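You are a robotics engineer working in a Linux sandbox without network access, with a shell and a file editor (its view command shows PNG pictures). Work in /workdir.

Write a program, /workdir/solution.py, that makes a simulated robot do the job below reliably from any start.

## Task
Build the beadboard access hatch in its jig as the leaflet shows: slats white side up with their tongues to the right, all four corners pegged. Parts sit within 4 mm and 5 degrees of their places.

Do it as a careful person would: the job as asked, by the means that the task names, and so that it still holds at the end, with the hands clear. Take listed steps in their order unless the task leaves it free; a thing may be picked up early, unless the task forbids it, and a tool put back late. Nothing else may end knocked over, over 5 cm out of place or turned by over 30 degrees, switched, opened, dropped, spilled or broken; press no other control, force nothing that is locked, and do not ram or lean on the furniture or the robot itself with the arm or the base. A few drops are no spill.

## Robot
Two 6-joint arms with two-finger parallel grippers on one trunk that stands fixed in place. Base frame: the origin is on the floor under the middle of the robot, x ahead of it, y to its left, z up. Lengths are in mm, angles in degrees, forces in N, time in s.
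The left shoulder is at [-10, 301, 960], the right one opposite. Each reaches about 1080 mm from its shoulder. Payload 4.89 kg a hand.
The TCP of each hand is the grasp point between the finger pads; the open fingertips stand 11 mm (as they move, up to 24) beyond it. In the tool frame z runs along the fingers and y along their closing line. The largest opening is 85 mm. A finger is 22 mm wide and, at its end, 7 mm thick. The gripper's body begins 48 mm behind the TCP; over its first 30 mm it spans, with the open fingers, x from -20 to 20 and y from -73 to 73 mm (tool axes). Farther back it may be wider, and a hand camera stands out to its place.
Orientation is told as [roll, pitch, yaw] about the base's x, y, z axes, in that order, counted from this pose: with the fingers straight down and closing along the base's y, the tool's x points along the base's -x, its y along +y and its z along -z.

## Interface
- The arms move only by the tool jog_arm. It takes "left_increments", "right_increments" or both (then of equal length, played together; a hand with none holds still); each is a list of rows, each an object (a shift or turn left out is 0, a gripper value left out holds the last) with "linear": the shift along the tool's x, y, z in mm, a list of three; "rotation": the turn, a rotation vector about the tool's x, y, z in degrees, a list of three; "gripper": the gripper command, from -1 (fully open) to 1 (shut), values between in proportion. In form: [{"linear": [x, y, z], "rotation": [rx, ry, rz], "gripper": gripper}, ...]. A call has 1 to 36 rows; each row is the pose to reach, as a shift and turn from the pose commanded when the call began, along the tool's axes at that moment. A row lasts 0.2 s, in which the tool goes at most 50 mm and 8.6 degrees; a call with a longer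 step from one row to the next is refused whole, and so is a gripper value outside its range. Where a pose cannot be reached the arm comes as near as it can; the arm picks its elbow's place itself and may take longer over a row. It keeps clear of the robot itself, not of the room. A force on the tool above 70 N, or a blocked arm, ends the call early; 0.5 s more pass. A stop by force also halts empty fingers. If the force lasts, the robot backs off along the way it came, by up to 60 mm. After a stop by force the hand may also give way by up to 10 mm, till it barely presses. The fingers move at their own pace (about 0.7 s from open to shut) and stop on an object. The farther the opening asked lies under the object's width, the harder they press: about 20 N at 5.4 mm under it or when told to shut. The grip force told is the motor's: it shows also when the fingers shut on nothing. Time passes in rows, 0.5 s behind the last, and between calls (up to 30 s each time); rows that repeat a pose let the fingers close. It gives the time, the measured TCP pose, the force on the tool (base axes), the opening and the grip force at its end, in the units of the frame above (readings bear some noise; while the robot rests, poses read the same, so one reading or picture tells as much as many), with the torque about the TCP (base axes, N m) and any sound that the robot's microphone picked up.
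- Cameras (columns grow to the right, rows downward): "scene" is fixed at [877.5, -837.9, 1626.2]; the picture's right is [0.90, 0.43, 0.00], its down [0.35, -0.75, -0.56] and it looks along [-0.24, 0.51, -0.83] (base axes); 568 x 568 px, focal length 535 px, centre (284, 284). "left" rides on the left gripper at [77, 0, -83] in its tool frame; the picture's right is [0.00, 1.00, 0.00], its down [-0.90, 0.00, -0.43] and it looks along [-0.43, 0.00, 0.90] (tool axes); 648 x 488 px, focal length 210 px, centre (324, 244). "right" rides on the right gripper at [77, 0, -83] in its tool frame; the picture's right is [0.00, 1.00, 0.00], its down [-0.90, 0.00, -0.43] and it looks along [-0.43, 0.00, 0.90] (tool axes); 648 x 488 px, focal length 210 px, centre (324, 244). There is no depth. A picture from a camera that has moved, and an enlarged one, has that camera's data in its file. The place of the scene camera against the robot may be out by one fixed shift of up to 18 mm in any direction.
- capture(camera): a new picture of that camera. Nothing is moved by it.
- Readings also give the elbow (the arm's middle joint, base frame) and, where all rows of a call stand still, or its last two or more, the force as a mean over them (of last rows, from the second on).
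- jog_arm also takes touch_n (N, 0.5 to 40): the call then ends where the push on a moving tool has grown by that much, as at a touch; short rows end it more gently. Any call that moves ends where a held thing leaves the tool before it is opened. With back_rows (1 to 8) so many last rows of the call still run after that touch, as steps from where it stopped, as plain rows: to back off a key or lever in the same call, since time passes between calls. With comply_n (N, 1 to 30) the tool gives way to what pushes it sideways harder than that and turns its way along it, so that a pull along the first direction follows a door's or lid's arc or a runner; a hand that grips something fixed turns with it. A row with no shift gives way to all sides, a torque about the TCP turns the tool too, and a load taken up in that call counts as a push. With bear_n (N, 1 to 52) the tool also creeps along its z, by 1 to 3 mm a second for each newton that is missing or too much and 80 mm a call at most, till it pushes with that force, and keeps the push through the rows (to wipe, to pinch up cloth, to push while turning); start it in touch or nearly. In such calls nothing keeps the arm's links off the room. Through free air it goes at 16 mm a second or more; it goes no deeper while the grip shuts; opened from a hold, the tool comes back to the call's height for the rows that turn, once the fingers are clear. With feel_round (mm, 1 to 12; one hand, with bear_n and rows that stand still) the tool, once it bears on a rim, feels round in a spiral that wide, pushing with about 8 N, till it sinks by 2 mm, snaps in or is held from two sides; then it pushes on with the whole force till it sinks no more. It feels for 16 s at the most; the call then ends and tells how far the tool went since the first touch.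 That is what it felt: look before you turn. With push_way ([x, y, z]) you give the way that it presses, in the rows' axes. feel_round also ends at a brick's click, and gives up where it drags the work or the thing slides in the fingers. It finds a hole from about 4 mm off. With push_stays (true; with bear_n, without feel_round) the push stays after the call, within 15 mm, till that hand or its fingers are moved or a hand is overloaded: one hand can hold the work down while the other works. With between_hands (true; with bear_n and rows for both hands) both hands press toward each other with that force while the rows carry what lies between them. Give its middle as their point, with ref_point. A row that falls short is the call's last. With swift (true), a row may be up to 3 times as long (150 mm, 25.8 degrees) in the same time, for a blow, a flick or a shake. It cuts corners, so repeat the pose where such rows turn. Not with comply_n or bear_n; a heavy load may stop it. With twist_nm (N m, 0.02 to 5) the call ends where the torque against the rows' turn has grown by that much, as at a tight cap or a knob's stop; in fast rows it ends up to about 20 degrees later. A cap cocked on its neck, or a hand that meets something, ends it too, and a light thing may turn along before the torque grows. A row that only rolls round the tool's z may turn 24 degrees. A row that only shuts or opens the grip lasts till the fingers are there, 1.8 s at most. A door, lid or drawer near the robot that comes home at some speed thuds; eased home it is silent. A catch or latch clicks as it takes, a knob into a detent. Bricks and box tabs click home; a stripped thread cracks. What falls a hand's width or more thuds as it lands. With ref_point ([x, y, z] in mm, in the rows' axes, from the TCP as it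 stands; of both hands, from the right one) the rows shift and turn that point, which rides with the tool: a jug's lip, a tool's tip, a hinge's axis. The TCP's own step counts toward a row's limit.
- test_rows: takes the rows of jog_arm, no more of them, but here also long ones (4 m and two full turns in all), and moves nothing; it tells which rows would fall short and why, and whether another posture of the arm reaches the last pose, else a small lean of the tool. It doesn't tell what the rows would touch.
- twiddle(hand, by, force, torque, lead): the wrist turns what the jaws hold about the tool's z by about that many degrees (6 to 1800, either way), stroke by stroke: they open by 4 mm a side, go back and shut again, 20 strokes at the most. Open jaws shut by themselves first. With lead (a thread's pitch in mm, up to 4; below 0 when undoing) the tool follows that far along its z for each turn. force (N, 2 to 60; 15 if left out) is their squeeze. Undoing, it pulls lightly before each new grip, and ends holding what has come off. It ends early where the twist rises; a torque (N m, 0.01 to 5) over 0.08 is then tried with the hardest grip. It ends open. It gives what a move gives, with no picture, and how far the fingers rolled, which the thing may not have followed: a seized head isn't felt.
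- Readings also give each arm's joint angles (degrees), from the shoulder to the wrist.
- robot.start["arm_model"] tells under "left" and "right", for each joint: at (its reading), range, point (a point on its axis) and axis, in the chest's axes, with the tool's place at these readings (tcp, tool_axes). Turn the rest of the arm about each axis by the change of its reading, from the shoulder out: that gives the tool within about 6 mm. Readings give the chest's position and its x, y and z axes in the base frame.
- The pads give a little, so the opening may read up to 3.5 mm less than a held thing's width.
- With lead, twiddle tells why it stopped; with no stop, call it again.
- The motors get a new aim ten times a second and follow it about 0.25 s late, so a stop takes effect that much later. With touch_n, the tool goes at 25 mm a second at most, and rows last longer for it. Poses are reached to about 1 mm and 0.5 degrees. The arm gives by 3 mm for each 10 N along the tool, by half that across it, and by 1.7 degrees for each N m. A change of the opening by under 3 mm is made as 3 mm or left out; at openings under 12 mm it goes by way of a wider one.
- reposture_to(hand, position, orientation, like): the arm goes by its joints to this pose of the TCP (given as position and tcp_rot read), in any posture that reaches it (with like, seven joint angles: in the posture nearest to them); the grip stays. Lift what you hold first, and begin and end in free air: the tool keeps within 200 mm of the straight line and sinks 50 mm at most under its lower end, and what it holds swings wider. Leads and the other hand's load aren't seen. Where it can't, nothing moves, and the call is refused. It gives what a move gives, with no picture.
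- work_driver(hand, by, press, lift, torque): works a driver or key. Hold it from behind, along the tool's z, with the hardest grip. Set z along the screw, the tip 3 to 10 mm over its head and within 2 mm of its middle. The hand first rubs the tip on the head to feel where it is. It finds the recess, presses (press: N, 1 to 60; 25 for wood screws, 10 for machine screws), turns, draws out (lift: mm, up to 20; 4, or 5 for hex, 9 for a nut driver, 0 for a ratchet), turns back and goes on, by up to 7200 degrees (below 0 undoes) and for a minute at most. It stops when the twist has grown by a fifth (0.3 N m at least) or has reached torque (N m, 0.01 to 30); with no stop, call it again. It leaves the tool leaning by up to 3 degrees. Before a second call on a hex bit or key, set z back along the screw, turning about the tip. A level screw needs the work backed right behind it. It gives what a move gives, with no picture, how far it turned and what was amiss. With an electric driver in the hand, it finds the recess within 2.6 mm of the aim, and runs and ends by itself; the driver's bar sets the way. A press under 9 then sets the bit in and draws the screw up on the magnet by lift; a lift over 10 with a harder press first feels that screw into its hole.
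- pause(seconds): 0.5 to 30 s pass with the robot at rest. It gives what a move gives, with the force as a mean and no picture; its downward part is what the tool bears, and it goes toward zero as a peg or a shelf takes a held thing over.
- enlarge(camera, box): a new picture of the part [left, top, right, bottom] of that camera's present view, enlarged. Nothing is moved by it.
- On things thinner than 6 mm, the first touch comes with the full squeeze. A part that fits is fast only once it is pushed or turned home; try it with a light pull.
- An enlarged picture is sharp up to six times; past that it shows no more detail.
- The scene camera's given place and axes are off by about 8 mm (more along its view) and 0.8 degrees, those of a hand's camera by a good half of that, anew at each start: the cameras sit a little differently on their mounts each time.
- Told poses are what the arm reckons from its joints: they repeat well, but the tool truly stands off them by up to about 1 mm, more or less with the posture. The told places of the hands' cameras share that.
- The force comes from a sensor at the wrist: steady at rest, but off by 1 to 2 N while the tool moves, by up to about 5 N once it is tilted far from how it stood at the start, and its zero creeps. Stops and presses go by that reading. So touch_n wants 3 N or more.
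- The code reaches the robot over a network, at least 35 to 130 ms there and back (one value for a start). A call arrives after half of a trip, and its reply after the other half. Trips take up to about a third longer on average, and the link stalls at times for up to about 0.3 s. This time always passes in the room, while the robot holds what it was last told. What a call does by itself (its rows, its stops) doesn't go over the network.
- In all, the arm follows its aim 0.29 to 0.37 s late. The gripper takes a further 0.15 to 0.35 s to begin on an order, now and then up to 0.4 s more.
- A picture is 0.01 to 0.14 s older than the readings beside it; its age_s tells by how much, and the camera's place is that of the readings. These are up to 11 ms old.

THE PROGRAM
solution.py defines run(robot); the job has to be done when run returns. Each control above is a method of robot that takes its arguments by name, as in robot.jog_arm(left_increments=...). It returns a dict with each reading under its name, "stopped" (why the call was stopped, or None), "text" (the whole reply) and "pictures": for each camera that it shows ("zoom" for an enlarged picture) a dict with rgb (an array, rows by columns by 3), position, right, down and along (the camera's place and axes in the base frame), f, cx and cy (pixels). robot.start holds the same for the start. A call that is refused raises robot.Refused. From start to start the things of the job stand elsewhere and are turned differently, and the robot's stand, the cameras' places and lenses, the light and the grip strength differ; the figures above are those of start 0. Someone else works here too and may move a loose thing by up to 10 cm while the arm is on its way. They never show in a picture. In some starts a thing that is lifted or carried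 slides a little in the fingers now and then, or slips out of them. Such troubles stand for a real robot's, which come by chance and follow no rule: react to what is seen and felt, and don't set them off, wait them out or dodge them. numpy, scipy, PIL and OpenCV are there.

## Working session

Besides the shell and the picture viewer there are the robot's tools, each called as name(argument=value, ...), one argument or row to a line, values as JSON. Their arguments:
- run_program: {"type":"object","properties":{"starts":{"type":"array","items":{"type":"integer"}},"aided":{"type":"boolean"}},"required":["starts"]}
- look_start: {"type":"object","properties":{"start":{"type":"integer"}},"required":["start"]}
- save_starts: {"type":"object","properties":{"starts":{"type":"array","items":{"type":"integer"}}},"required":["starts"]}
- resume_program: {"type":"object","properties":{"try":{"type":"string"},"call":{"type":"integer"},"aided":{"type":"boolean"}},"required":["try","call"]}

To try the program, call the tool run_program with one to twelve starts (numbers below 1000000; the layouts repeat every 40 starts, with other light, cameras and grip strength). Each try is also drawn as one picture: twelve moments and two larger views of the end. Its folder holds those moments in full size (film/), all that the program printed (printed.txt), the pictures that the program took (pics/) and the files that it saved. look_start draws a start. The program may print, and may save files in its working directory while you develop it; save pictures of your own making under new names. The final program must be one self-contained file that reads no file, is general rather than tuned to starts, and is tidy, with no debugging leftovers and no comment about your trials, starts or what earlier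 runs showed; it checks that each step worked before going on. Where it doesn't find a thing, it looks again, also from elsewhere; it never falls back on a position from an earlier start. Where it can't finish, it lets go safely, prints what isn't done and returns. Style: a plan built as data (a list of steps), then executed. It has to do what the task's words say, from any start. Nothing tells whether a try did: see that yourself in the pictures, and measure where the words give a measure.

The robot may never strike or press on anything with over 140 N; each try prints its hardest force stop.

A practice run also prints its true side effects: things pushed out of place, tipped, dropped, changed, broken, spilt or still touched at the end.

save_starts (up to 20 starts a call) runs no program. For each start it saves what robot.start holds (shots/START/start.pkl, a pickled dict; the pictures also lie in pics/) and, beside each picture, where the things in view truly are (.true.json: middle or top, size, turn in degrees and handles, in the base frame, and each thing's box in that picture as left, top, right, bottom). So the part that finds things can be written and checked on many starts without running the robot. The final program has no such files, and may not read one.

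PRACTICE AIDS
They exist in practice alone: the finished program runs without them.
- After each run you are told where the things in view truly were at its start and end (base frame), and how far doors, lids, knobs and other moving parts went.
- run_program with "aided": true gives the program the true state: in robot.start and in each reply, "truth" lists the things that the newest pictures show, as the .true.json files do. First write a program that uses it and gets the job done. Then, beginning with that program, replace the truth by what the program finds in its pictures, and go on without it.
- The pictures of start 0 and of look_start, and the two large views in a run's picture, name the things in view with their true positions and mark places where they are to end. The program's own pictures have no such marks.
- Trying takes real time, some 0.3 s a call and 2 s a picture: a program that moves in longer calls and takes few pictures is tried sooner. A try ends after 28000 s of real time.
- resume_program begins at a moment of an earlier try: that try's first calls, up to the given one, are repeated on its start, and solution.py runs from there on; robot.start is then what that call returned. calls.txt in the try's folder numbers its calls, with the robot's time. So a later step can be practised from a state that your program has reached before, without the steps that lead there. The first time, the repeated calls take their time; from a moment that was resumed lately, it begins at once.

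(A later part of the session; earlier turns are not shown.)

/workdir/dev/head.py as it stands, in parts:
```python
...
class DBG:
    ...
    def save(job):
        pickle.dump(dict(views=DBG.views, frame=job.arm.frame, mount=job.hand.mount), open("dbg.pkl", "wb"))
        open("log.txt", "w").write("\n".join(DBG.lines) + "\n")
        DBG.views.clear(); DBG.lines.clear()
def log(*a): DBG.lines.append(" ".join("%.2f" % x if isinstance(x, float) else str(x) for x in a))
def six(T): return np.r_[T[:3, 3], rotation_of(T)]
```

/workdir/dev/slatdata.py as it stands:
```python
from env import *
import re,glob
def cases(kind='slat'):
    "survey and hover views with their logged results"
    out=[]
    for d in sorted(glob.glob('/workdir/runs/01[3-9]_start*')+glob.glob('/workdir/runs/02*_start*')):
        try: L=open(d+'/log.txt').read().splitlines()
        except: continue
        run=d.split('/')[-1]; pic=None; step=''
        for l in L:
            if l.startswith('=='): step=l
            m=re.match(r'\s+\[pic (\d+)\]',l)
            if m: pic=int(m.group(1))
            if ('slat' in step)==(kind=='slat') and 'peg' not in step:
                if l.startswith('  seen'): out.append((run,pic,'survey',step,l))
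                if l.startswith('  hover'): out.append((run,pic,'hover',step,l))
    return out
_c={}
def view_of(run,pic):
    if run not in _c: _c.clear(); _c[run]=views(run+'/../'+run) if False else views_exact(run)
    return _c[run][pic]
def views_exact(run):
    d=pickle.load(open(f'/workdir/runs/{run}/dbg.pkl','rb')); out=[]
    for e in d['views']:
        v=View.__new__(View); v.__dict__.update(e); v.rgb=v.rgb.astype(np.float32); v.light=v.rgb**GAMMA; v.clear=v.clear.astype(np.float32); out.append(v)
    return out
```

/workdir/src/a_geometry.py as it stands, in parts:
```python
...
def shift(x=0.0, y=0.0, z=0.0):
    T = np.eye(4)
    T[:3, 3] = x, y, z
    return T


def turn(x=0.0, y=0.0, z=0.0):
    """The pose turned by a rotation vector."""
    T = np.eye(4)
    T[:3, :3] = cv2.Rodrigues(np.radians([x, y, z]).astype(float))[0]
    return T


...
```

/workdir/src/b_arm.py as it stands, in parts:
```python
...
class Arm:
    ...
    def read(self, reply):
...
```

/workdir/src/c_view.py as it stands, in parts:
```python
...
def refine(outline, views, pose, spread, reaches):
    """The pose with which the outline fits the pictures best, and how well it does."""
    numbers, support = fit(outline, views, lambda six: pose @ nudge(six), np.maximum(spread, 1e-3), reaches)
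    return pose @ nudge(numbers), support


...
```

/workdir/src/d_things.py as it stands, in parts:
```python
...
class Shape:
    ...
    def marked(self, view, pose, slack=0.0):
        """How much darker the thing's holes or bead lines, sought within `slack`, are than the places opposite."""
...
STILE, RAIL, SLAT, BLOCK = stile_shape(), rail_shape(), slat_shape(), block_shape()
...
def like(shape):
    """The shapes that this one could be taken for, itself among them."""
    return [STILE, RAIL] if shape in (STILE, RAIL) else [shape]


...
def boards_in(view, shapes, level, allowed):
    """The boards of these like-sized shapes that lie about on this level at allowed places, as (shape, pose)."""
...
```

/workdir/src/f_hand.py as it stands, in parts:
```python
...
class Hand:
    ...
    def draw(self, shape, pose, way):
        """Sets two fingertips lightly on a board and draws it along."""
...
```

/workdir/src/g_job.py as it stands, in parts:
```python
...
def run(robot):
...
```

View /workdir/runs/017_start123/film.png

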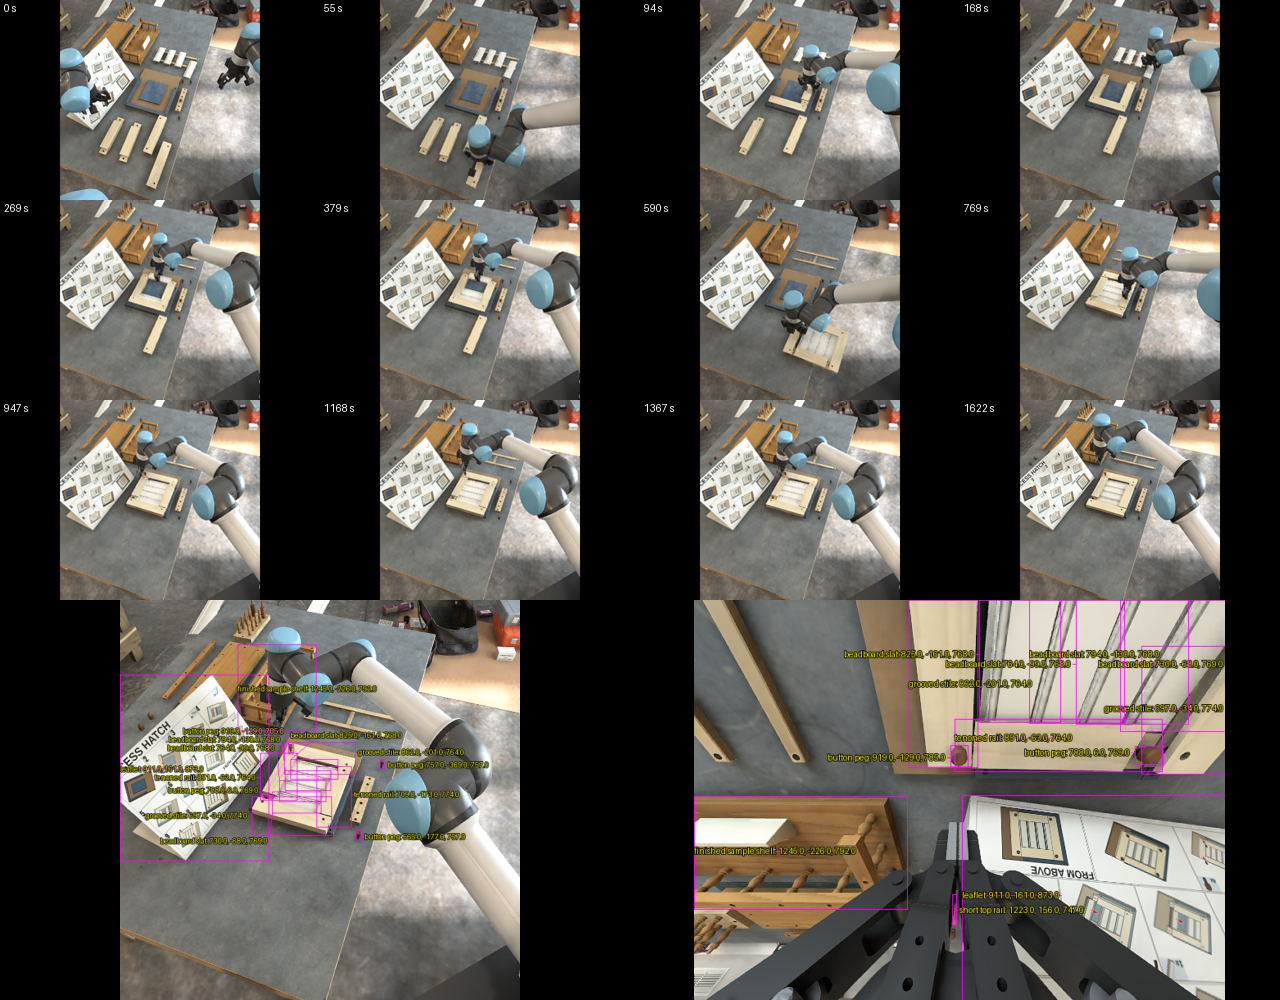

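```bash
cd /workdir/dev; cat > /tmp/a.py <<'E'
import sys; sys.path.insert(0,'/workdir/dev')
from slatdata import *
ims=[draw(view_of('017_start123',k),[],1,False) for k in (50,55,56,57,58,59)]
save(ims,2)
E
python3 /tmp/a.py; grep -n "touch\|stopped" /workdir/runs/017_start123/calls.txt | sed -n 1,5p; sed -n 1,3p /workdir/runs/017_start123/calls.txt
```

```text
1 3.8 s jog_arm
2 5.2 s jog_arm
3 7.3 s jog_arm
```

View /tmp/m.png

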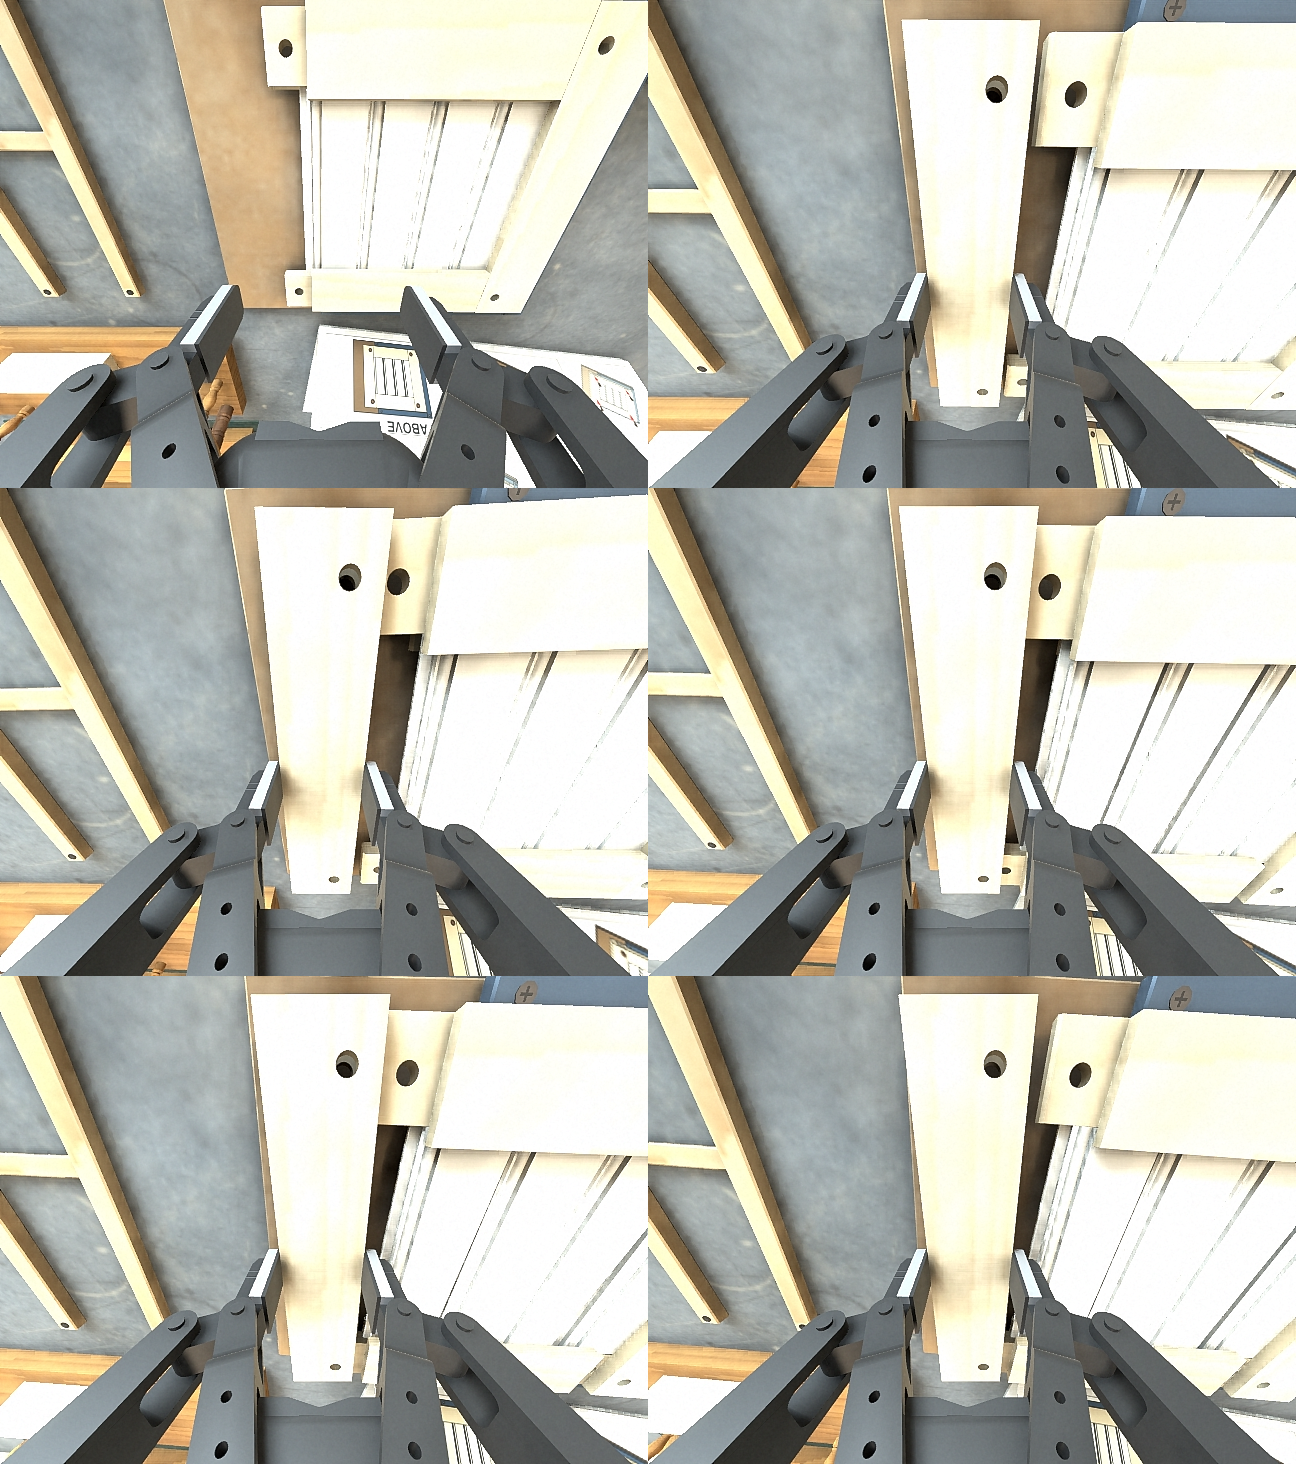

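```bash
cd /workdir; cat > /tmp/a.py <<'E'
import glob,re
for d in sorted(glob.glob('/workdir/runs/01[1-9]_start*')):
    try: L=open(d+'/log.txt').read().splitlines()
    except: continue
    step='';out=[];ch={}
    for l in L:
        if l.startswith('=='): step=l
        if 'rail' in step and l.startswith('  check'): ch[step[13:17]]=re.findall(r'-?\d+\.\d*',l)[1]
        if 'right stile' in step and (l.startswith('  lined') or l.startswith('  slid')):
            n=re.findall(r'-?\d+\.\d*',l)
            out.append(('L y%s z%s h%s'%(n[1],n[2],n[3])) if 'lined' in l else 'S x%s y%s z%s h%s'%tuple(n[3:7]))
    if out: print(d[14:],list(ch.values()),' | '.join(out[:6]))
E
python3 /tmp/a.py
```

```text
011_start8 ['-0.52', '0.43'] S x-91.40 y0.78 z-0.21 h-1.2
012_start48 ['-0.77', '0.07'] L y-0.64 z-0.1 h-89.85 | S x226.64 y-1.27 z-0.1 h-90.15
013_start72 ['-0.95', '0.'] L y-0.34 z-0.03 h-89.87 | S x227.29 y-0.28 z-0.02 h-90.07
014_start42 ['-0.4', '0.14'] L y0.19 z0.05 h-89.97 | S x227.62 y0.46 z0.25 h-89.98
014_start46 ['-0.12', '0.64'] L y0.51 z0.12 h-90.28 | S x227.73 y0.4 z0.03 h-90.08
014_start55 ['-0.53', '0.72'] L y-0.1 z-0.02 h-90.16 | S x227.4 y0.14 z0.38 h-90.06
014_start57 ['-0.31', '0.95'] L y0.29 z-0.27 h-90.58 | S x227.45 y0.32 z0.14 h-89.78
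014_start67 ['-0.51', '0.61'] L y0.41 z0.16 h-89.84 | S x227.65 y0.11 z0.26 h-89.94
014_start76 ['-0.22', '0.96'] L y0.41 z0.14 h-90.19 | S x227.83 y0.72 z0.14 h-90.09
015_start101 ['-0.3', '0.79'] L y0.42 z-0.16 h-90.51 | S x227.45 y0.36 z-0.05 h-89.81
015_start107 ['-0.72', '0.59'] L y0.03 z0.39 h-90.16 | S x227.28 y-0.2 z0.29 h-90.06
015_start111 ['-0.7', '0.25'] L y0.09 z-0.33 h-90.20 | S x239.44 y-1.05 z0.57 h-92.59 | L y-1.84 z0.18 h-91.01 | S x243.72 y-0.92 z0.28 h-89.81 | L y-0.42 z-0.5 h-90.52 | S x227.07 y0.06 z0.1 h-89.82
015_start112 ['-0.88', '-0.23'] L y-0.47 z-0.19 h-90.21 | S x226.2 y0.13 z0.6 h-90.11
015_start116 ['-0.49', '0.19'] L y-0.12 z-0.07 h-90.15 | S x227.49 y0.49 z0.03 h-89.96
015_start119 ['-0.81', '0.6'] L y-0.07 z-0.18 h-90.16 | S x227.79 y0.27 z0.32 h-89.96
015_start53 ['-0.88', '0.6'] L y0.21 z0.27 h-90.02 | S x227.45 y-0.25 z0.56 h-90.02
015_start90 ['-0.93', '0.09'] L y-0.26 z0.08 h-90.17 | S x226.66 y-0.26 z0.08 h-90.07
015_start97 ['-0.44', '0.49'] L y0.34 z0.09 h-90.14 | S x227.05 y-0.4 z0.49 h-89.94
017_start120 ['-0.77', '0.42'] L y0.18 z-0.17 h-90.00 | S x227.3 y0.05 z-0.27 h-89.90
017_start122 ['0.23', '1.3'] L y1.23 z0.18 h-90.32 | S x227.53 y1.87 z0.48 h-89.92
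017_start123 ['-1.03', '-0.66'] L y-0.47 z-0.21 h-89.75 | S x241.68 y-0.74 z0.2 h-92.15 | L y-1.5 z0.69 h-91.28 | S x243.35 y-1.85 z0.71 h-89.29 | L y-0.86 z2.41 h-89.29 | S x242.06 y-0.89 z4.03 h-87.50
017_start124 ['-0.89', '-0.03'] L y-0.43 z0.08 h-89.80 | S x227.11 y-1.08 z0.08 h-90.20
017_start126 ['-0.54', '0.73'] L y0.44 z-0.16 h-89.92 | S x227.32 y-0.16 z-0.26 h-90.02
017_start127 ['-0.22', '1.32'] L y0.36 z0.1 h-90.12 | S x227.32 y0.28 z0.5 h-89.92
017_start129 ['-0.39', '0.32'] L y0.15 z-0.19 h-89.90 | S x226.59 y0.07 z-0.49 h-90.00
017_start132 ['-0.74', '0.32'] L y-0.37 z0.02 h-90.01 | S x227.54 y-0.36 z0.12 h-90.11
017_start134 ['-0.06', '0.65'] L y0.19 z-0.22 h-90.08 | S x227.47 y-0.04 z-0.42 h-89.98
017_start135 ['-0.61', '0.27'] L y-0.36 z-0.12 h-90.02 | S x227.09 y-0.69 z0.28 h-89.92
017_start136 ['-0.83', '0.23'] L y-0.59 z0.1 h-90.21 | S x227.59 y-0.73 z0.3 h-90.11
```

```bash
cd /workdir; grep -v shows runs/017_start131/log.txt | cut -c1-230 | sed -n '/far rail/,$p' | head -60; echo; grep -v shows runs/017_start136/log.txt | cut -c1-230 | sed -n '/lay the left/,/near rail/p' | head -70
```

```text
== slide the far rail into the left stile
   [pic 17]
  seen -12.00 [('stile', -163.0, -83.0, -11.0, -179, 2), ('rail', -148.0, 86.0, -12.0, -3, 0)]
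   [pic 18]
  hover rail [ 0.77  0.01 -0.24 -0.48 -0.18 -0.11] z -12.7 slope 0.5 3.90 (0, 0, 9) [-148.25   85.56  -12.43    0.11    0.43   -3.36]
  grip 44.80 36.00 [-0.62 -0.21  0.8 ] [ 0.44 -0.41 -0.42 -0.3   0.1  -0.04]
   [pic 19]
  in hand [ 0.04 -0.63  0.   -0.09  0.04  0.02] 0.92 gap 44.80
  TROUBLE the hand was stopped on its way: stopped in row 5 (right hand): the held thing left the tool; the commanded pose is now the measured one [19.36 86.49 76.49] 33.20
   [pic 20]
  seen -12.00 []
  seen 8.00 [('rail', -72.0, 85.0, 7.0, -2, 3)]
   [pic 21]
  hover None [ 0.  0.  0. -0.  0. -0.] z 6.6 slope 2.8 3.90 (0, 0, 9) [-72.19  85.29   6.62  -0.83  -2.72  -2.04]
  TROUBLE the rail is not where it was seen [-73.77  85.64  93.09] 57.20
   [pic 22]
  seen -12.00 [('stile', -163.0, -84.0, -11.0, -179, 2), ('rail', -89.0, 89.0, -12.0, 0, 1)]
   [pic 23]
  hover None [0. 0. 0. 0. 0. 0.] z -11.7 slope 0.6 3.90 (0, 0, 9) [-88.77  89.31 -11.74   0.17  -0.61  -0.06]
  TROUBLE the rail is not where it was seen [-88.81  89.17  74.89] 57.20
   [pic 24]
  seen -12.00 [('stile', -163.0, -84.0, -11.0, -179, 2), ('rail', -89.0, 90.0, -11.0, 0, 1)]
   [pic 25]
  hover None [-0. -0.  0. -0.  0. -0.] z -11.1 slope 1.1 3.90 (0, 0, 9) [-88.83  89.9  -11.14   0.88  -0.59   0.37]
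  TROUBLE the rail is not where it was seen [-89.02  89.8   75.39] 57.20
   [pic 26]
  seen -12.00 [('stile', -163.0, -84.0, -11.0, -179, 2), ('rail', -89.0, 91.0, -11.0, 1, 1)]
   [pic 27]
  seen -12.00 [('stile', -163.0, -83.0, -11.0, -179, 2), ('rail', -88.0, 93.0, -11.0, 2, 2)]
   [pic 28]
  seen -12.00 [('rail', -90.0, 96.0, -12.0, 5, 1), ('stile', -163.0, -83.0, -11.0, -179, 1)]
   [pic 29]
  seen -12.00 [('stile', -163.0, -83.0, -12.0, -178, 1), ('rail', -90.0, 89.0, -12.0, 0, 1)]
   [pic 30]
  seen -12.00 []
  seen 8.00 []
  seen 24.00 []
   [pic 31]
  hover None [ 0. -0.  0. -0.  0.  0.] z -11.7 slope 0.5 3.90 (0, 0, 9) [-89.51  89.29 -11.74   0.47  -0.24  -0.28]
  TROUBLE the rail is not where it was seen [-89.73  88.96  74.39] 57.20
   [pic 32]
  seen -12.00 [('stile', -163.0, -84.0, -11.0, -179, 2), ('rail', -89.0, 91.0, -11.0, 1, 2)]
   [pic 33]
  seen -12.00 [('stile', -163.0, -83.0, -11.0, -179, 2), ('rail', -88.0, 93.0, -11.0, 2, 1)]
   [pic 34]
  seen -12.00 [('rail', -89.0, 97.0, -12.0, 5, 1), ('stile', -163.0, -83.0, -11.0, -179, 1)]
   [pic 35]
  seen -12.00 [('stile', -163.0, -83.0, -12.0, -178, 1), ('rail', -90.0, 89.0, -12.0, 0, 1)]
   [pic 36]
  seen -12.00 []
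  seen 8.00 []
  seen 24.00 []
   [pic 37]
  hover None [ 0.  0.  0. -0.  0. -0.] z -11.8 slope 0.6 3.90 (0, 0, 9) [-89.65  89.18 -11.77   0.44  -0.41  -0.36]
  TROUBLE the rail is not where it was seen [-89.88  88.96  74.19] 57.20
   [pic 38]
  seen -12.00 [('stile', -163.0, -84.0, -11.0, -179, 2), ('rail', -88.0, 91.0, -11.0, 1, 1)]
   [pic 39]
  seen -12.00 [('stile', -163.0, -83.0, -11.0, -179, 2), ('rail', -88.0, 92.0, -11.0, 2, 1)]
   [pic 40]

== lay the left stile into the jig
   [pic 5]
  seen -12.00 [('stile', -211.0, -83.0, -11.0, -178, 2), ('stile', -123.0, -173.0, -11.0, 172, 1), ('rail', -179.0, -4.0, -11.0, -174, 0), ('rail', -196.0, 118.0, -12.0, 172, 1)]
   [pic 6]
  hover stile [ 0.37  0.37 -0.26 -1.03 -0.2  -0.12] z -11.5 slope 0.3 3.90 (0, 0, 9) [-123.35 -172.71  -11.28   -0.28    2.06  172.39]
  grip 44.80 34.50 [-0.82 -0.02  0.24] [ 0.15 -0.39  0.21 -0.1   0.   -0.01]
   [pic 7]
  in hand [ 0.11 -0.47 -0.21  0.14 -0.07  0.1 ] 1.00 gap 44.80
  TROUBLE the hand was stopped on its way: stopped in row 14 (right hand): the held thing left the tool; the commanded pose is now the measured one [22.57  0.32 68.3 ] 33.20
   [pic 8]
  seen -12.00 [('stile', -210.0, -83.0, -11.0, -178, 0), ('rail', -178.0, -4.0, -11.0, -174, 0), ('rail', -195.0, 117.0, -12.0, 172, 0)]
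   [pic 9]
  hover stile [ 1.56 -1.1  -0.94 -0.12  0.07 -0.05] z -11.7 slope 0.2 3.90 (0, 0, 9) [-210.09  -82.94  -10.72    0.05   -0.52 -178.08]
  grip 45.20 34.00 [-0.71  0.03  1.74] [-0.52 -0.6  -0.73  0.2  -0.1  -0.02]
  TROUBLE the hand was stopped on its way: stopped in row 4 (right hand): the held thing left the tool; the commanded pose is now the measured one [-211.79  -81.31   53.6 ] 33.20
   [pic 10]
  seen -12.00 [('stile', -211.0, -82.0, -12.0, -178, 1), ('rail', -179.0, -3.0, -12.0, -174, 1)]
   [pic 11]
  hover stile [ 0.1   0.16  0.02  0.69  0.21 -0.05] z -11.6 slope 0.1 3.90 (0, 0, 9) [-210.6   -81.61  -11.62   -0.21    0.99 -177.7 ]
  grip 45.20 33.60 [-0.52  0.13  0.12] [ 0.17  0.12 -0.46  0.1   0.1  -0.04]
   [pic 12]
  in hand [ 0.12 -0.09 -0.24 -0.02 -0.06  0.05] 0.98 gap 45.20
   [pic 13]
  in hand [-0.07  0.17 -0.02  0.06  0.24  0.03] 0.87 gap 45.20
  TROUBLE the hand was stopped on its way: stopped in row 2 (right hand): the force on the tool passed its limit at 126 N (the readings are from after the stop); the comm [24.69  1.29 56.  ] 44.80
  put down [-210.69  -81.78  -11.47] -8.69
   [pic 14]
  seen -12.00 [('stile', -212.0, -82.0, -11.0, 2, 1), ('rail', -179.0, -3.0, -12.0, -174, 1)]
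   [pic 15]
  seen -12.00 [('stile', -211.0, -82.0, -11.0, 2, 1), ('rail', -179.0, -3.0, -12.0, -174, 1), ('rail', -195.0, 119.0, -12.0, 172, 1)]
   [pic 16]
  seen -12.00 [('stile', -212.0, -82.0, -11.0, 2, 1), ('rail', -179.0, -3.0, -12.0, -174, 0)]
   [pic 17]
  seen -12.00 [('stile', -212.0, -82.0, -11.0, 2, 1), ('rail', -196.0, 119.0, -12.0, 172, 0), ('rail', -180.0, -3.0, -12.0, -174, 1)]
   [pic 18]
  seen -12.00 [('rail', -178.0, -3.0, -12.0, -174, 1), ('stile', -211.0, -82.0, -12.0, 3, 1), ('stile', 30.0, -13.0, -10.0, 100, 5), ('rail', -195.0, 119.0, -12.0, 172, 1)]
   [pic 19]
  hover None [ 0.  0. -0.  0. -0.  0.] z -10.0 slope 4.9 -4.13 (0, -15, 9) [ 29.61 -12.7   -9.98  -3.46  -4.37 100.22]
  TROUBLE the stile is not where it was seen [ 31.49 -27.96  74.6 ] 57.20
   [pic 20]
  seen -12.00 [('stile', -212.0, -83.0, -11.0, 3, 1), ('rail', -179.0, -4.0, -12.0, -174, 1), ('rail', -195.0, 118.0, -12.0, 172, 1)]
   [pic 21]
  seen -12.00 [('stile', -212.0, -82.0, -11.0, 2, 1), ('rail', -179.0, -3.0, -12.0, -174, 1)]
   [pic 22]
  seen -12.00 [('stile', -212.0, -82.0, -12.0, 2, 1), ('rail', -196.0, 118.0, -12.0, 172, 0), ('rail', -179.0, -3.0, -12.0, -174, 1)]
   [pic 23]
  seen -12.00 [('rail', -178.0, -3.0, -11.0, -174, 1), ('stile', -211.0, -82.0, -12.0, 2, 1), ('stile', 30.0, -13.0, -10.0, 100, 5)]
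   [pic 24]
  seen -12.00 []
  seen 8.00 [('stile', 8.0, -19.0, 11.0, 100, 1)]
   [pic 25]
  hover stile [ 0.92 -0.34 -0.51 -1.38 -0.04 -0.01] z 10.2 slope 0.2 3.90 (0, 0, 9) [  7.5  -18.75  10.71   0.81   1.31 100.14]
  grip 45.20 34.40 [0.23 0.48 0.12] [ 0.1   0.03 -0.18 -0.2   0.   -0.15]
   [pic 26]
  in hand [ 0.28  0.09 -0.15  0.06  0.03  0.17] 1.00 gap 45.20
   [pic 27]
  in hand [ 0.04 -0.    0.04  0.08 -0.03 -0.04] 0.98 gap 45.20
  lowered [-0.29  0.05  5.17] -0.03 [-0.64 -0.35  1.3 ] [-0.14  0.02  0.01]
   [pic 28]
  in hand [-0.84  0.02  0.05 -0.16  2.46  0.14] 1.00 gap 44.80
  caught [-0.31 -0.79  5.23] pitch -2.66
  lowered [-0.28  0.14 -0.06] 0.03 [-0.85  0.29  0.4 ] [ 0.06 -0.09  0.05]
  slid [-6  0  0] True [22.28  0.8   0.54] 89.91 [-0.06  1.06 -0.6 ] [-0.19 -0.1   0.03]
   [pic 29]
  check [ 0.29  0.92 -0.  ] 0.01 0.99 0.74466634
== slide the near rail into the left stile
```

```bash
cd /workdir/dev; cat > /tmp/a.py <<'E'
import sys; sys.path.insert(0,'/workdir/dev')
from slatdata import *
ims=[draw(view_of('017_start131',k),[],1,False) for k in (20,21,22,23)]
ims+=[draw(view_of('017_start136',k),[],1,False) for k in (8,13)]
save(ims,2)
E
python3 /tmp/a.py
```

```text
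(no output)
```

View /tmp/m.png

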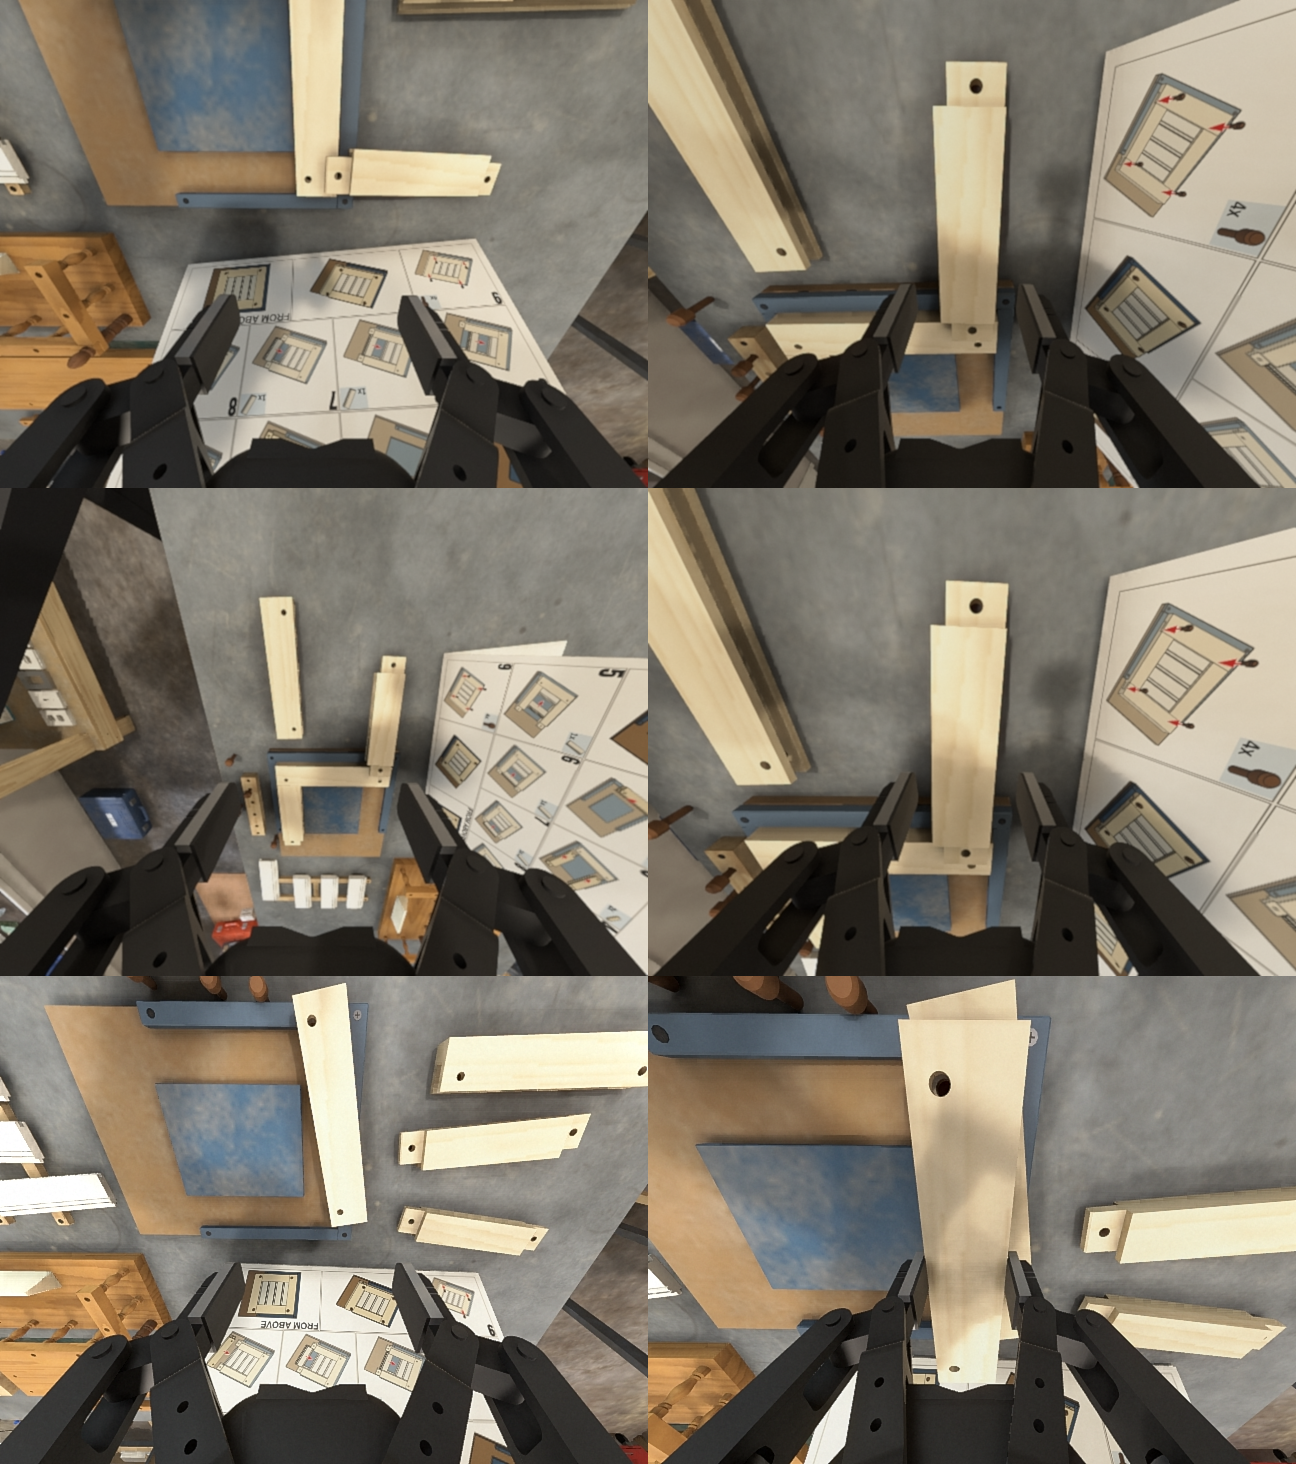

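```bash
cd /workdir/dev; cat > /tmp/a.py <<'E'
import sys; sys.path.insert(0,'/workdir/dev')
from slatdata import *
def show(tag,v,shape,rough):
    for sp,re in (((8,5,3,3,3,5),(9,5,3,2)),((12,6,12,3,8,5),(14,9,5,3,2)),((15,8,15,4,10,5),(20,14,9,5,3,2))):
      for pitch in (0,-8,8):
        t=time.time()
        p,s=refine(shape.outline,[v],rough@turn(y=pitch),sp,re)
        print(tag,re[0],pitch,six(p),'%.2f %.2f'%(s,shape.marked(v,p,2)),'%.0fms'%(1000*(time.time()-t)))
r=shift(-72,85,6.6)@turn(z=-2); r2=shift(-89,89,-12)
show('20',view_of('017_start131',20),RAIL,r)
show('21',view_of('017_start131',21),RAIL,r)
show('22',view_of('017_start131',22),RAIL,r2)
show('23',view_of('017_start131',23),RAIL,r2)
v=view_of('017_start131',22)
t=time.time(); boards_in(v,like(RAIL),-12,on_bench); print(time.time()-t)
import cProfile; cProfile.run('boards_in(v,like(RAIL),-12,on_bench)','/tmp/p'); import pstats; pstats.Stats('/tmp/p').sort_stats('cumtime').print_stats(8)
E
python3 /tmp/a.py | cut -c1-150 | grep -v '^$'
```

```text
20 9 0 [-73.55  85.53   5.61  -0.47  -3.17  -2.01] 0.55 0.37 11ms
20 9 -8 [-71.46  85.46   5.14  -0.53  -9.24  -2.22] 0.51 0.03 9ms
20 9 8 [-71.86  85.57   6.18  -0.04   7.37  -2.12] 0.27 0.02 9ms
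20 14 0 [-74.28  85.53   5.57  -0.53  -3.72  -2.06] 0.55 0.39 11ms
20 14 -8 [-74.33  85.49   5.87  -0.58  -3.94  -2.06] 0.56 0.40 11ms
20 14 8 [-73.93  85.58   5.3   -0.42  -3.28  -2.02] 0.56 0.38 11ms
20 20 0 [-74.32  85.48   5.64  -0.66  -3.78  -2.07] 0.55 0.40 14ms
20 20 -8 [-74.32  85.46   5.84  -0.69  -3.91  -2.06] 0.55 0.40 14ms
20 20 8 [-74.17  85.5    5.45  -0.6   -3.55  -2.05] 0.55 0.39 14ms
21 9 0 [-69.54  85.1    8.38  -0.03  -3.94  -1.42] 0.37 0.20 10ms
21 9 -8 [-74.31  85.57   3.78  -0.72  -9.56  -2.28] 0.54 0.06 10ms
21 9 8 [-71.05  85.49   6.43   0.41   8.39   0.24] 0.32 0.05 9ms
21 14 0 [-73.12  85.49   3.46  -0.78  -9.19  -2.28] 0.54 0.07 12ms
21 14 -8 [-73.99  85.55   3.55  -0.71  -9.56  -2.28] 0.54 0.06 12ms
21 14 8 [-69.47  85.78   3.87   0.23   0.73  -0.8 ] 0.30 0.06 12ms
21 20 0 [-73.31  85.45   3.48  -0.92  -9.28  -2.3 ] 0.54 0.07 15ms
21 20 -8 [-73.65  85.47   3.5   -0.89  -9.44  -2.3 ] 0.54 0.06 15ms
21 20 8 [-70.42  85.28   3.48  -0.89  -7.81  -2.47] 0.53 0.05 15ms
22 9 0 [-89.06  89.34 -11.62   0.22  -0.33   0.07] 0.59 0.44 8ms
22 9 -8 [-86.91  90.67  -9.11   2.92  -8.11  -1.18] 0.74 0.47 8ms
22 9 8 [-92.01  88.7  -11.5   -0.75   5.45   1.55] 0.54 0.43 8ms
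22 14 0 [-89.93  90.55 -10.26   0.66  -0.5    1.29] 0.59 0.45 11ms
22 14 -8 [-87.71  86.74   0.27   0.79  -9.76  -2.03] 0.90 0.74 11ms
22 14 8 [-91.02  89.09 -12.21  -0.4    3.46   1.  ] 0.57 0.43 11ms
22 20 0 [-89.79  90.86 -10.78   1.07  -0.65   1.25] 0.60 0.45 13ms
22 20 -8 [-87.73  86.69   0.43   0.8   -9.78  -2.04] 0.90 0.74 13ms
22 20 8 [-89.18  90.67 -10.41   0.79   0.25   1.54] 0.59 0.45 14ms
23 9 0 [-87.73  88.4  -12.47   0.13  -1.26  -0.93] 0.42 0.57 10ms
23 9 -8 [-87.83  87.86  -9.71  -0.24  -6.03  -1.53] 0.44 0.57 9ms
23 9 8 [-87.89  88.46 -12.5    0.34   7.99   0.34] 0.32 0.55 9ms
23 14 0 [-87.09  87.46  -5.84   0.17  -5.24  -1.49] 0.48 0.58 12ms
23 14 -8 [-87.17  86.33   0.78  -0.21  -9.61  -2.2 ] 0.85 0.86 12ms
23 14 8 [-86.48  87.19  -4.89  -0.19  -3.43  -1.29] 0.41 0.58 12ms
23 20 0 [-87.17  86.28   0.8   -0.34  -9.59  -2.21] 0.85 0.86 15ms
23 20 -8 [-87.34  87.31   4.91   0.61 -12.57  -1.61] 0.63 0.52 15ms
23 20 8 [-86.75  87.33  -5.63  -0.1   -4.12  -1.38] 0.43 0.58 15ms
1.3155341148376465
Tue Dec 29 03:53:50 2026    /tmp/p
         457683 function calls in 1.534 seconds
   Ordered by: cumulative time
   List reduced from 210 to 8 due to restriction <8>
   ncalls  tottime  percall  cumtime  percall filename:lineno(function)
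        1    0.000    0.000    1.534    1.534 {built-in method builtins.exec}
        1    0.000    0.000    1.534    1.534 <string>:1(<module>)
        1    0.003    0.003    1.534    1.534 /workdir/src/d_things.py:196(boards_in)
        1    0.016    0.016    0.772    0.772 /workdir/src/c_view.py:188(best_places)
        7    0.000    0.000    0.759    0.108 {built-in method builtins.next}
       26    0.000    0.000    0.759    0.029 /workdir/src/d_things.py:210(<genexpr>)
       19    0.001    0.000    0.759    0.040 /workdir/src/d_things.py:185(read_board)
       76    0.001    0.000    0.673    0.009 /workdir/src/c_view.py:182(refine)
```

```bash
cd /workdir; grep -v shows runs/017_start122/log.txt | cut -c1-230 | sed -n '/first slat/,/right stile/p' | grep -v 'level\|slid\|check\|push\|in hand\|lowered' | head -90
```

```text
   [pic 21]
  seen -2.00 [('slat', 450.0, 0.0, -0.0, -180, 1), ('slat', 450.0, -76.0, -1.0, 180, 0), ('slat', 354.0, -188.0, -4.0, 171, 1)]
   [pic 22]
  hover slat [-1.43  0.96 -1.16  0.33  3.38  1.71] z -5.5 slope 4.9 3.90 (0, 0, 9) [ 353.59 -187.83   -4.34   -2.11    0.6   171.03]
  grip 47.30 40.70 [-1.65  0.05 -0.01] [ 0.05 -0.3  -0.21 -0.1  -0.11 -0.  ]
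   [pic 23]
   [pic 24]
   [pic 25]
  caught [0.78 1.75 9.26] pitch 3.89
   [pic 26]
   [pic 27]
   [pic 28]
   [pic 29]
  seen -2.00 [('slat', 450.0, 1.0, -1.0, -180, 1), ('slat', 450.0, -76.0, -1.0, 180, 1), ('slat', 495.0, -242.0, -4.0, 178, 3)]
   [pic 30]
  hover None [ 0.  0.  0. -0.  0.  0.] z -3.7 slope 3.4 3.90 (0, 0, 9) [ 495.16 -241.99   -3.74    4.93    1.98  178.18]
  TROUBLE the slat is not where it was seen [ 495.91 -242.25   71.09] 59.10
   [pic 31]
  seen -2.00 [('slat', 450.0, -76.0, -0.0, -180, 1), ('slat', 450.0, 1.0, -1.0, 180, 1), ('slat', 451.0, 124.0, -4.0, 180, 8), ('slat', 494.0, -243.0, -3.0, 178, 4)]
   [pic 32]
  hover slat [-1.63 -0.26 -1.56 -0.25  1.17 -0.02] z -1.6 slope 0.7 3.90 (0, 0, 9) [ 449.51  -75.97   -0.05   -0.81   -0.92 -179.99]
  grip 47.30 40.50 [-0.47  0.05  0.13] [ 0.16 -0.12 -0.22  0.3   0.    0.1 ]
   [pic 33]
   [pic 34]
   [pic 35]
   [pic 36]
   [pic 37]
  seen -2.00 [('slat', 450.0, 0.0, -0.0, 180, 1), ('slat', 495.0, -242.0, -3.0, 178, 4)]
   [pic 38]
  hover None [ 0.  0.  0. -0.  0. -0.] z -3.1 slope 3.7 3.90 (0, 0, 9) [ 494.62 -241.85   -3.15    5.37    1.85  177.73]
  TROUBLE the slat is not where it was seen [ 496.19 -241.97   71.59] 59.10
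   [pic 39]
  seen -2.00 [('slat', 450.0, 1.0, -1.0, -180, 1), ('slat', 494.0, -242.0, -3.0, 178, 4)]
   [pic 40]
  hover None [-0. -0.  0. -0.  0.  0.] z -3.4 slope 3.7 3.90 (0, 0, 9) [ 494.3  -241.85   -3.38    5.72    0.96  177.94]
  TROUBLE the slat is not where it was seen [ 496.04 -241.83   71.49] 59.10
   [pic 41]
  seen -2.00 [('slat', 450.0, 1.0, -1.0, -180, 0)]
  drawing 20 0 (0, -40) -1.11 [ 0.64 -0.07 -0.3 ]
    pressed -1.21 [ 0.14 -0.42  3.1 ]
    drawn [  0.48 -39.31  -1.41] [1.4  1.71 3.9 ] None
   [pic 42]
  seen -2.00 [('slat', 450.0, -39.0, -1.0, 180, 0)]
   [pic 43]
  hover slat [-1.13 -0.63 -0.63  0.56  0.74  0.18] z -1.3 slope 0.8 3.90 (0, 0, 9) [449.83 -38.81  -0.71   0.21  -0.1  179.81]
  grip 47.30 40.60 [-0.52  0.26 -0.48] [ 0.08 -0.2  -0.32 -0.1  -0.1   0.11]
   [pic 44]
   [pic 45]
   [pic 46]
   [pic 47]
   [pic 48]
  seen -2.00 [('slat', 495.0, -242.0, -4.0, 178, 3)]
   [pic 49]
  hover None [ 0.  0. -0.  0. -0. -0.] z -3.7 slope 3.4 3.90 (0, 0, 9) [ 494.67 -241.58   -3.65    4.83    2.07  178.17]
  TROUBLE the slat is not where it was seen [ 495.68 -240.49   71.19] 58.80
   [pic 50]
  seen -2.00 [('slat', 495.0, -242.0, -3.0, 178, 4)]
   [pic 51]
  hover None [ 0.  0.  0. -0.  0. -0.] z -3.3 slope 3.7 3.90 (0, 0, 9) [ 494.85 -242.21   -3.27    5.33    2.17  178.26]
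  TROUBLE the slat is not where it was seen [ 496.19 -241.97   70.89] 58.80
   [pic 52]
  seen -2.00 [('slat', 495.0, -243.0, -4.0, 179, 3)]
   [pic 53]
  seen -2.00 []
  seen 8.00 []
  seen 24.00 [('slat', 233.0, 179.0, 25.0, 90, 0)]
  drawing 20 0 (0, -80) 17.00 [0.91 0.78 0.1 ]
    pressed 16.70 [ 0.29 -0.56  1.9 ]
    drawn [ -0.24 -80.09  16.3 ] [ 0.35 -0.07  0.3 ] None
   [pic 54]
  seen -2.00 [('slat', 451.0, 124.0, -4.0, 180, 8), ('slat', 494.0, -244.0, -3.0, 179, 2)]
  drawing 40 0 (0, -180) -0.10 [ 1.62  0.65 -0.2 ]
    pressed -0.20 [0.48 2.34 3.4 ]
    drawn [   0.36 -179.39    1.5 ] [2.09 3.97 7.3 ] None
   [pic 55]
  seen -2.00 [('slat', 449.0, -50.0, -1.0, 178, 1), ('slat', 496.0, -243.0, -3.0, 179, 2)]
   [pic 56]
  hover slat [-0.99 -0.58 -0.57 -0.31  0.89 -0.1 ] z -1.5 slope 0.4 3.90 (0, 0, 9) [449.35 -49.82  -0.91   0.88   0.78 178.44]
  grip 47.30 40.80 [-0.42 -1.04  0.43] [-0.23 -0.23 -0.08  0.1  -0.1  -0.14]
   [pic 57]
   [pic 58]
   [pic 59]
   [pic 60]
```

```bash
cd /workdir; for s in 124 126 127 134; do echo "### $s"; grep -v 'shows' runs/017_start$s/log.txt | cut -c1-200 | grep -B7 -A3 'TROUBLE the \(slat does\|fingers did\)' | head -50; done
```

```text
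### 124
   [pic 33]
  in hand [ 0.08  0.05  0.07 -0.06 -0.13 -0.  ] 0.70 gap 47.30
  caught [-0.01 -0.08  3.91] pitch 0.06
  lowered [ 0.28 -0.22  4.11] -0.11 [ 0.14 -0.28  0.9 ] [-0.13  0.02 -0.01]
   [pic 34]
  in hand [-0.11 -0.01  0.08 -0.04 -0.11  0.04] 0.71 gap 47.30
  caught [ 0.28 -0.33  4.19] pitch 0.17
  TROUBLE the slat does not go down into the jig [239.86 -13.72  36.37] 47.30
  put down [ 449.8  -156.1    -1.34] 2.80
   [pic 35]
  seen -2.00 [('slat', 450.0, -3.0, -2.0, -180, 1), ('slat', 450.0, -80.0, -1.0, 180, 5), ('slat', 452.0, -155.0, -2.0, 0, 1), ('slat', 450.0, 75.0, -2.0, -180, 2)]
### 126
### 127
### 134
  check [-0.42  0.65 -0.  ] -0.08 0.85 0.59975123
== slide the first slat into the grooves
   [pic 20]
  seen -2.00 [('slat', 450.0, -1.0, -0.0, -180, 1), ('slat', 450.0, 76.0, -1.0, -180, 2), ('slat', 450.0, -77.0, -1.0, 180, 1), ('slat', 346.0, -191.0, -5.0, 178, 1)]
   [pic 21]
  hover slat [-0.86  1.62 -1.01 -0.97  4.06  2.18] z -6.1 slope 4.9 3.90 (0, 0, 9) [ 346.38 -191.11   -5.11   -1.24    1.64  177.54]
  grip 36.10 0.90 [-0.17  0.49  6.79] [ 0.81 -0.78 -4.36  0.6   0.23  0.02]
  TROUBLE the fingers did not get the slat [ 344.89 -192.9    42.48] 56.30
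   [pic 22]
  seen -2.00 [('slat', 449.0, -1.0, 0.0, -180, 1), ('slat', 449.0, 76.0, 0.0, -179, 3), ('slat', 449.0, -77.0, -1.0, 180, 1), ('slat', 314.0, -170.0, -3.0, -179, 2)]
   [pic 23]
```

```bash
cd /workdir; grep -v 'shows' runs/017_start124/log.txt | cut -c1-200 | sed -n '/first slat/,/second slat/p' | head -34;  grep -v 'shows' runs/017_start134/log.txt | cut -c1-200 | sed -n '/first slat/,/second slat/p' | sed -n 9,16p; grep -h TROUBLE runs/017_start12[67]/log.txt | cut -c1-150; cd dev; cat > /tmp/a.py <<'E'
import sys; sys.path.insert(0,'/workdir/dev')
from slatdata import *
ims=[draw(view_of('017_start122',k),[],1,False) for k in (29,30)]
ims+=[draw(view_of('017_start124',k),[],1,False) for k in (33,)]
ims+=[draw(view_of('017_start134',k),[],1,False) for k in (21,)]
save(ims,2)
E
python3 /tmp/a.py
```

```text
== slide the first slat into the grooves
   [pic 22]
  seen -2.00 [('slat', 450.0, -2.0, -1.0, 180, 1), ('slat', 449.0, -79.0, -1.0, 180, 1), ('slat', 449.0, 74.0, -0.0, -180, 2), ('slat', 449.0, -156.0, -1.0, 180, 2)]
   [pic 23]
  hover slat [-0.33  0.35 -0.14 -1.42  0.98  0.28] z -1.4 slope 0.6 3.90 (0, 0, 9) [ 449.48 -155.74   -1.27    0.62    2.6   179.63]
  grip 47.30 22.90 [-0.   -0.04  0.23] [-0.88  0.13 -0.67 -0.3   0.2   0.18]
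   [pic 24]
  in hand [-0.03  0.64 -0.68  0.13  0.39 -0.31] 1.00 gap 47.30
  TROUBLE the hand was stopped on its way: stopped in row 9 (right hand): the held thing left the tool; the commanded pose is now the measured one [ 284.26 -116.86   66.57] 35.30
   [pic 25]
  seen -2.00 [('slat', 449.0, -2.0, -1.0, -180, 0), ('slat', 298.0, -149.0, -6.0, -180, 0), ('slat', 448.0, -80.0, 1.0, -180, 2), ('slat', 449.0, 74.0, -2.0, 180, 0)]
   [pic 26]
  hover slat [ 0.35 -0.58 -1.64 -2.24  0.18 -0.07] z -7.7 slope 2.1 3.40 (0, -15, 9) [ 298.31 -148.64   -6.09    0.16   -0.24 -179.88]
  grip 47.30 22.30 [-0.25 -0.13  0.3 ] [-0.2   0.26  0.1   0.3   0.    0.19]
   [pic 27]
  in hand [-1.54 -0.68  0.54 -0.01 -0.17 -0.02] 0.69 gap 47.30
   [pic 28]
  in hand [ 0.03 -0.3  -0.46 -0.01  0.1   0.07] 0.68 gap 47.30
  lowered [-0.31 -0.35  4.08] 0.20 [0.   0.28 0.2 ] [-0.12  0.01  0.01]
   [pic 29]
  in hand [ 0.5  -0.07  0.08 -0.   -0.26  0.02] 0.69 gap 47.30
  caught [-0.23  0.15  4.15] pitch 0.03
  lowered [ 0.22 -0.1   3.98] 0.12 [-0.14 -0.28  0.4 ] [-0.04 -0.04  0.03]
   [pic 30]
  in hand [-0.25  0.16 -0.03 -0.03  0.03  0.08] 0.70 gap 47.30
  caught [ 0.06 -0.35  3.95] pitch 0.10
  lowered [-0.38 -0.22  3.75] -0.31 [-0.21 -0.21  0.5 ] [ 0.06 -0.02  0.01]
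   [pic 31]
  in hand [ 0.14 -0.03  0.19 -0.05  0.04  0.02] 0.69 gap 47.30
  caught [-0.35 -0.08  3.94] pitch 0.06
  lowered [ 0.22 -0.23  4.24] -0.29 [ 0.49 -0.5   0.  ] [0.06 0.05 0.02]
   [pic 32]
  in hand [-0.17  0.    0.03 -0.05  0.03 -0.02] 0.71 gap 47.30
  caught [ 0.22 -0.4   4.27] pitch 0.03
  seen -2.00 [('slat', 449.0, -1.0, 0.0, -180, 1), ('slat', 449.0, 76.0, 0.0, -179, 3), ('slat', 449.0, -77.0, -1.0, 180, 1), ('slat', 314.0, -170.0, -3.0, -179, 2)]
   [pic 23]
  hover slat [13.34  5.55 -8.32  2.32 -0.32  0.05] z -11.7 slope 0.4 3.90 (0, 0, 9) [ 313.66 -169.57   -3.08    0.88    3.06 -179.44]
   [pic 24]
  hover slat [ 1.01 -0.07 -0.35  0.4   0.46 -0.03] z -12.1 slope 0.6 3.90 (0, 0, 9) [ 300.46 -174.95  -11.71   -0.     -0.   -179.43]
  grip 47.30 22.90 [-0.28 -0.    0.6 ] [ 0.42 -0.67 -0.25  0.1   0.2  -0.31]
   [pic 25]
  in hand [-0.46 -0.89 -0.22  0.11  0.13 -0.34] 1.00 gap 47.30
  TROUBLE the slat is not where it was seen [ 496.15 -240.31   70.08] 59.10
  TROUBLE the stile is not where it was seen [-138.04  -86.5    75.59] 57.30
```

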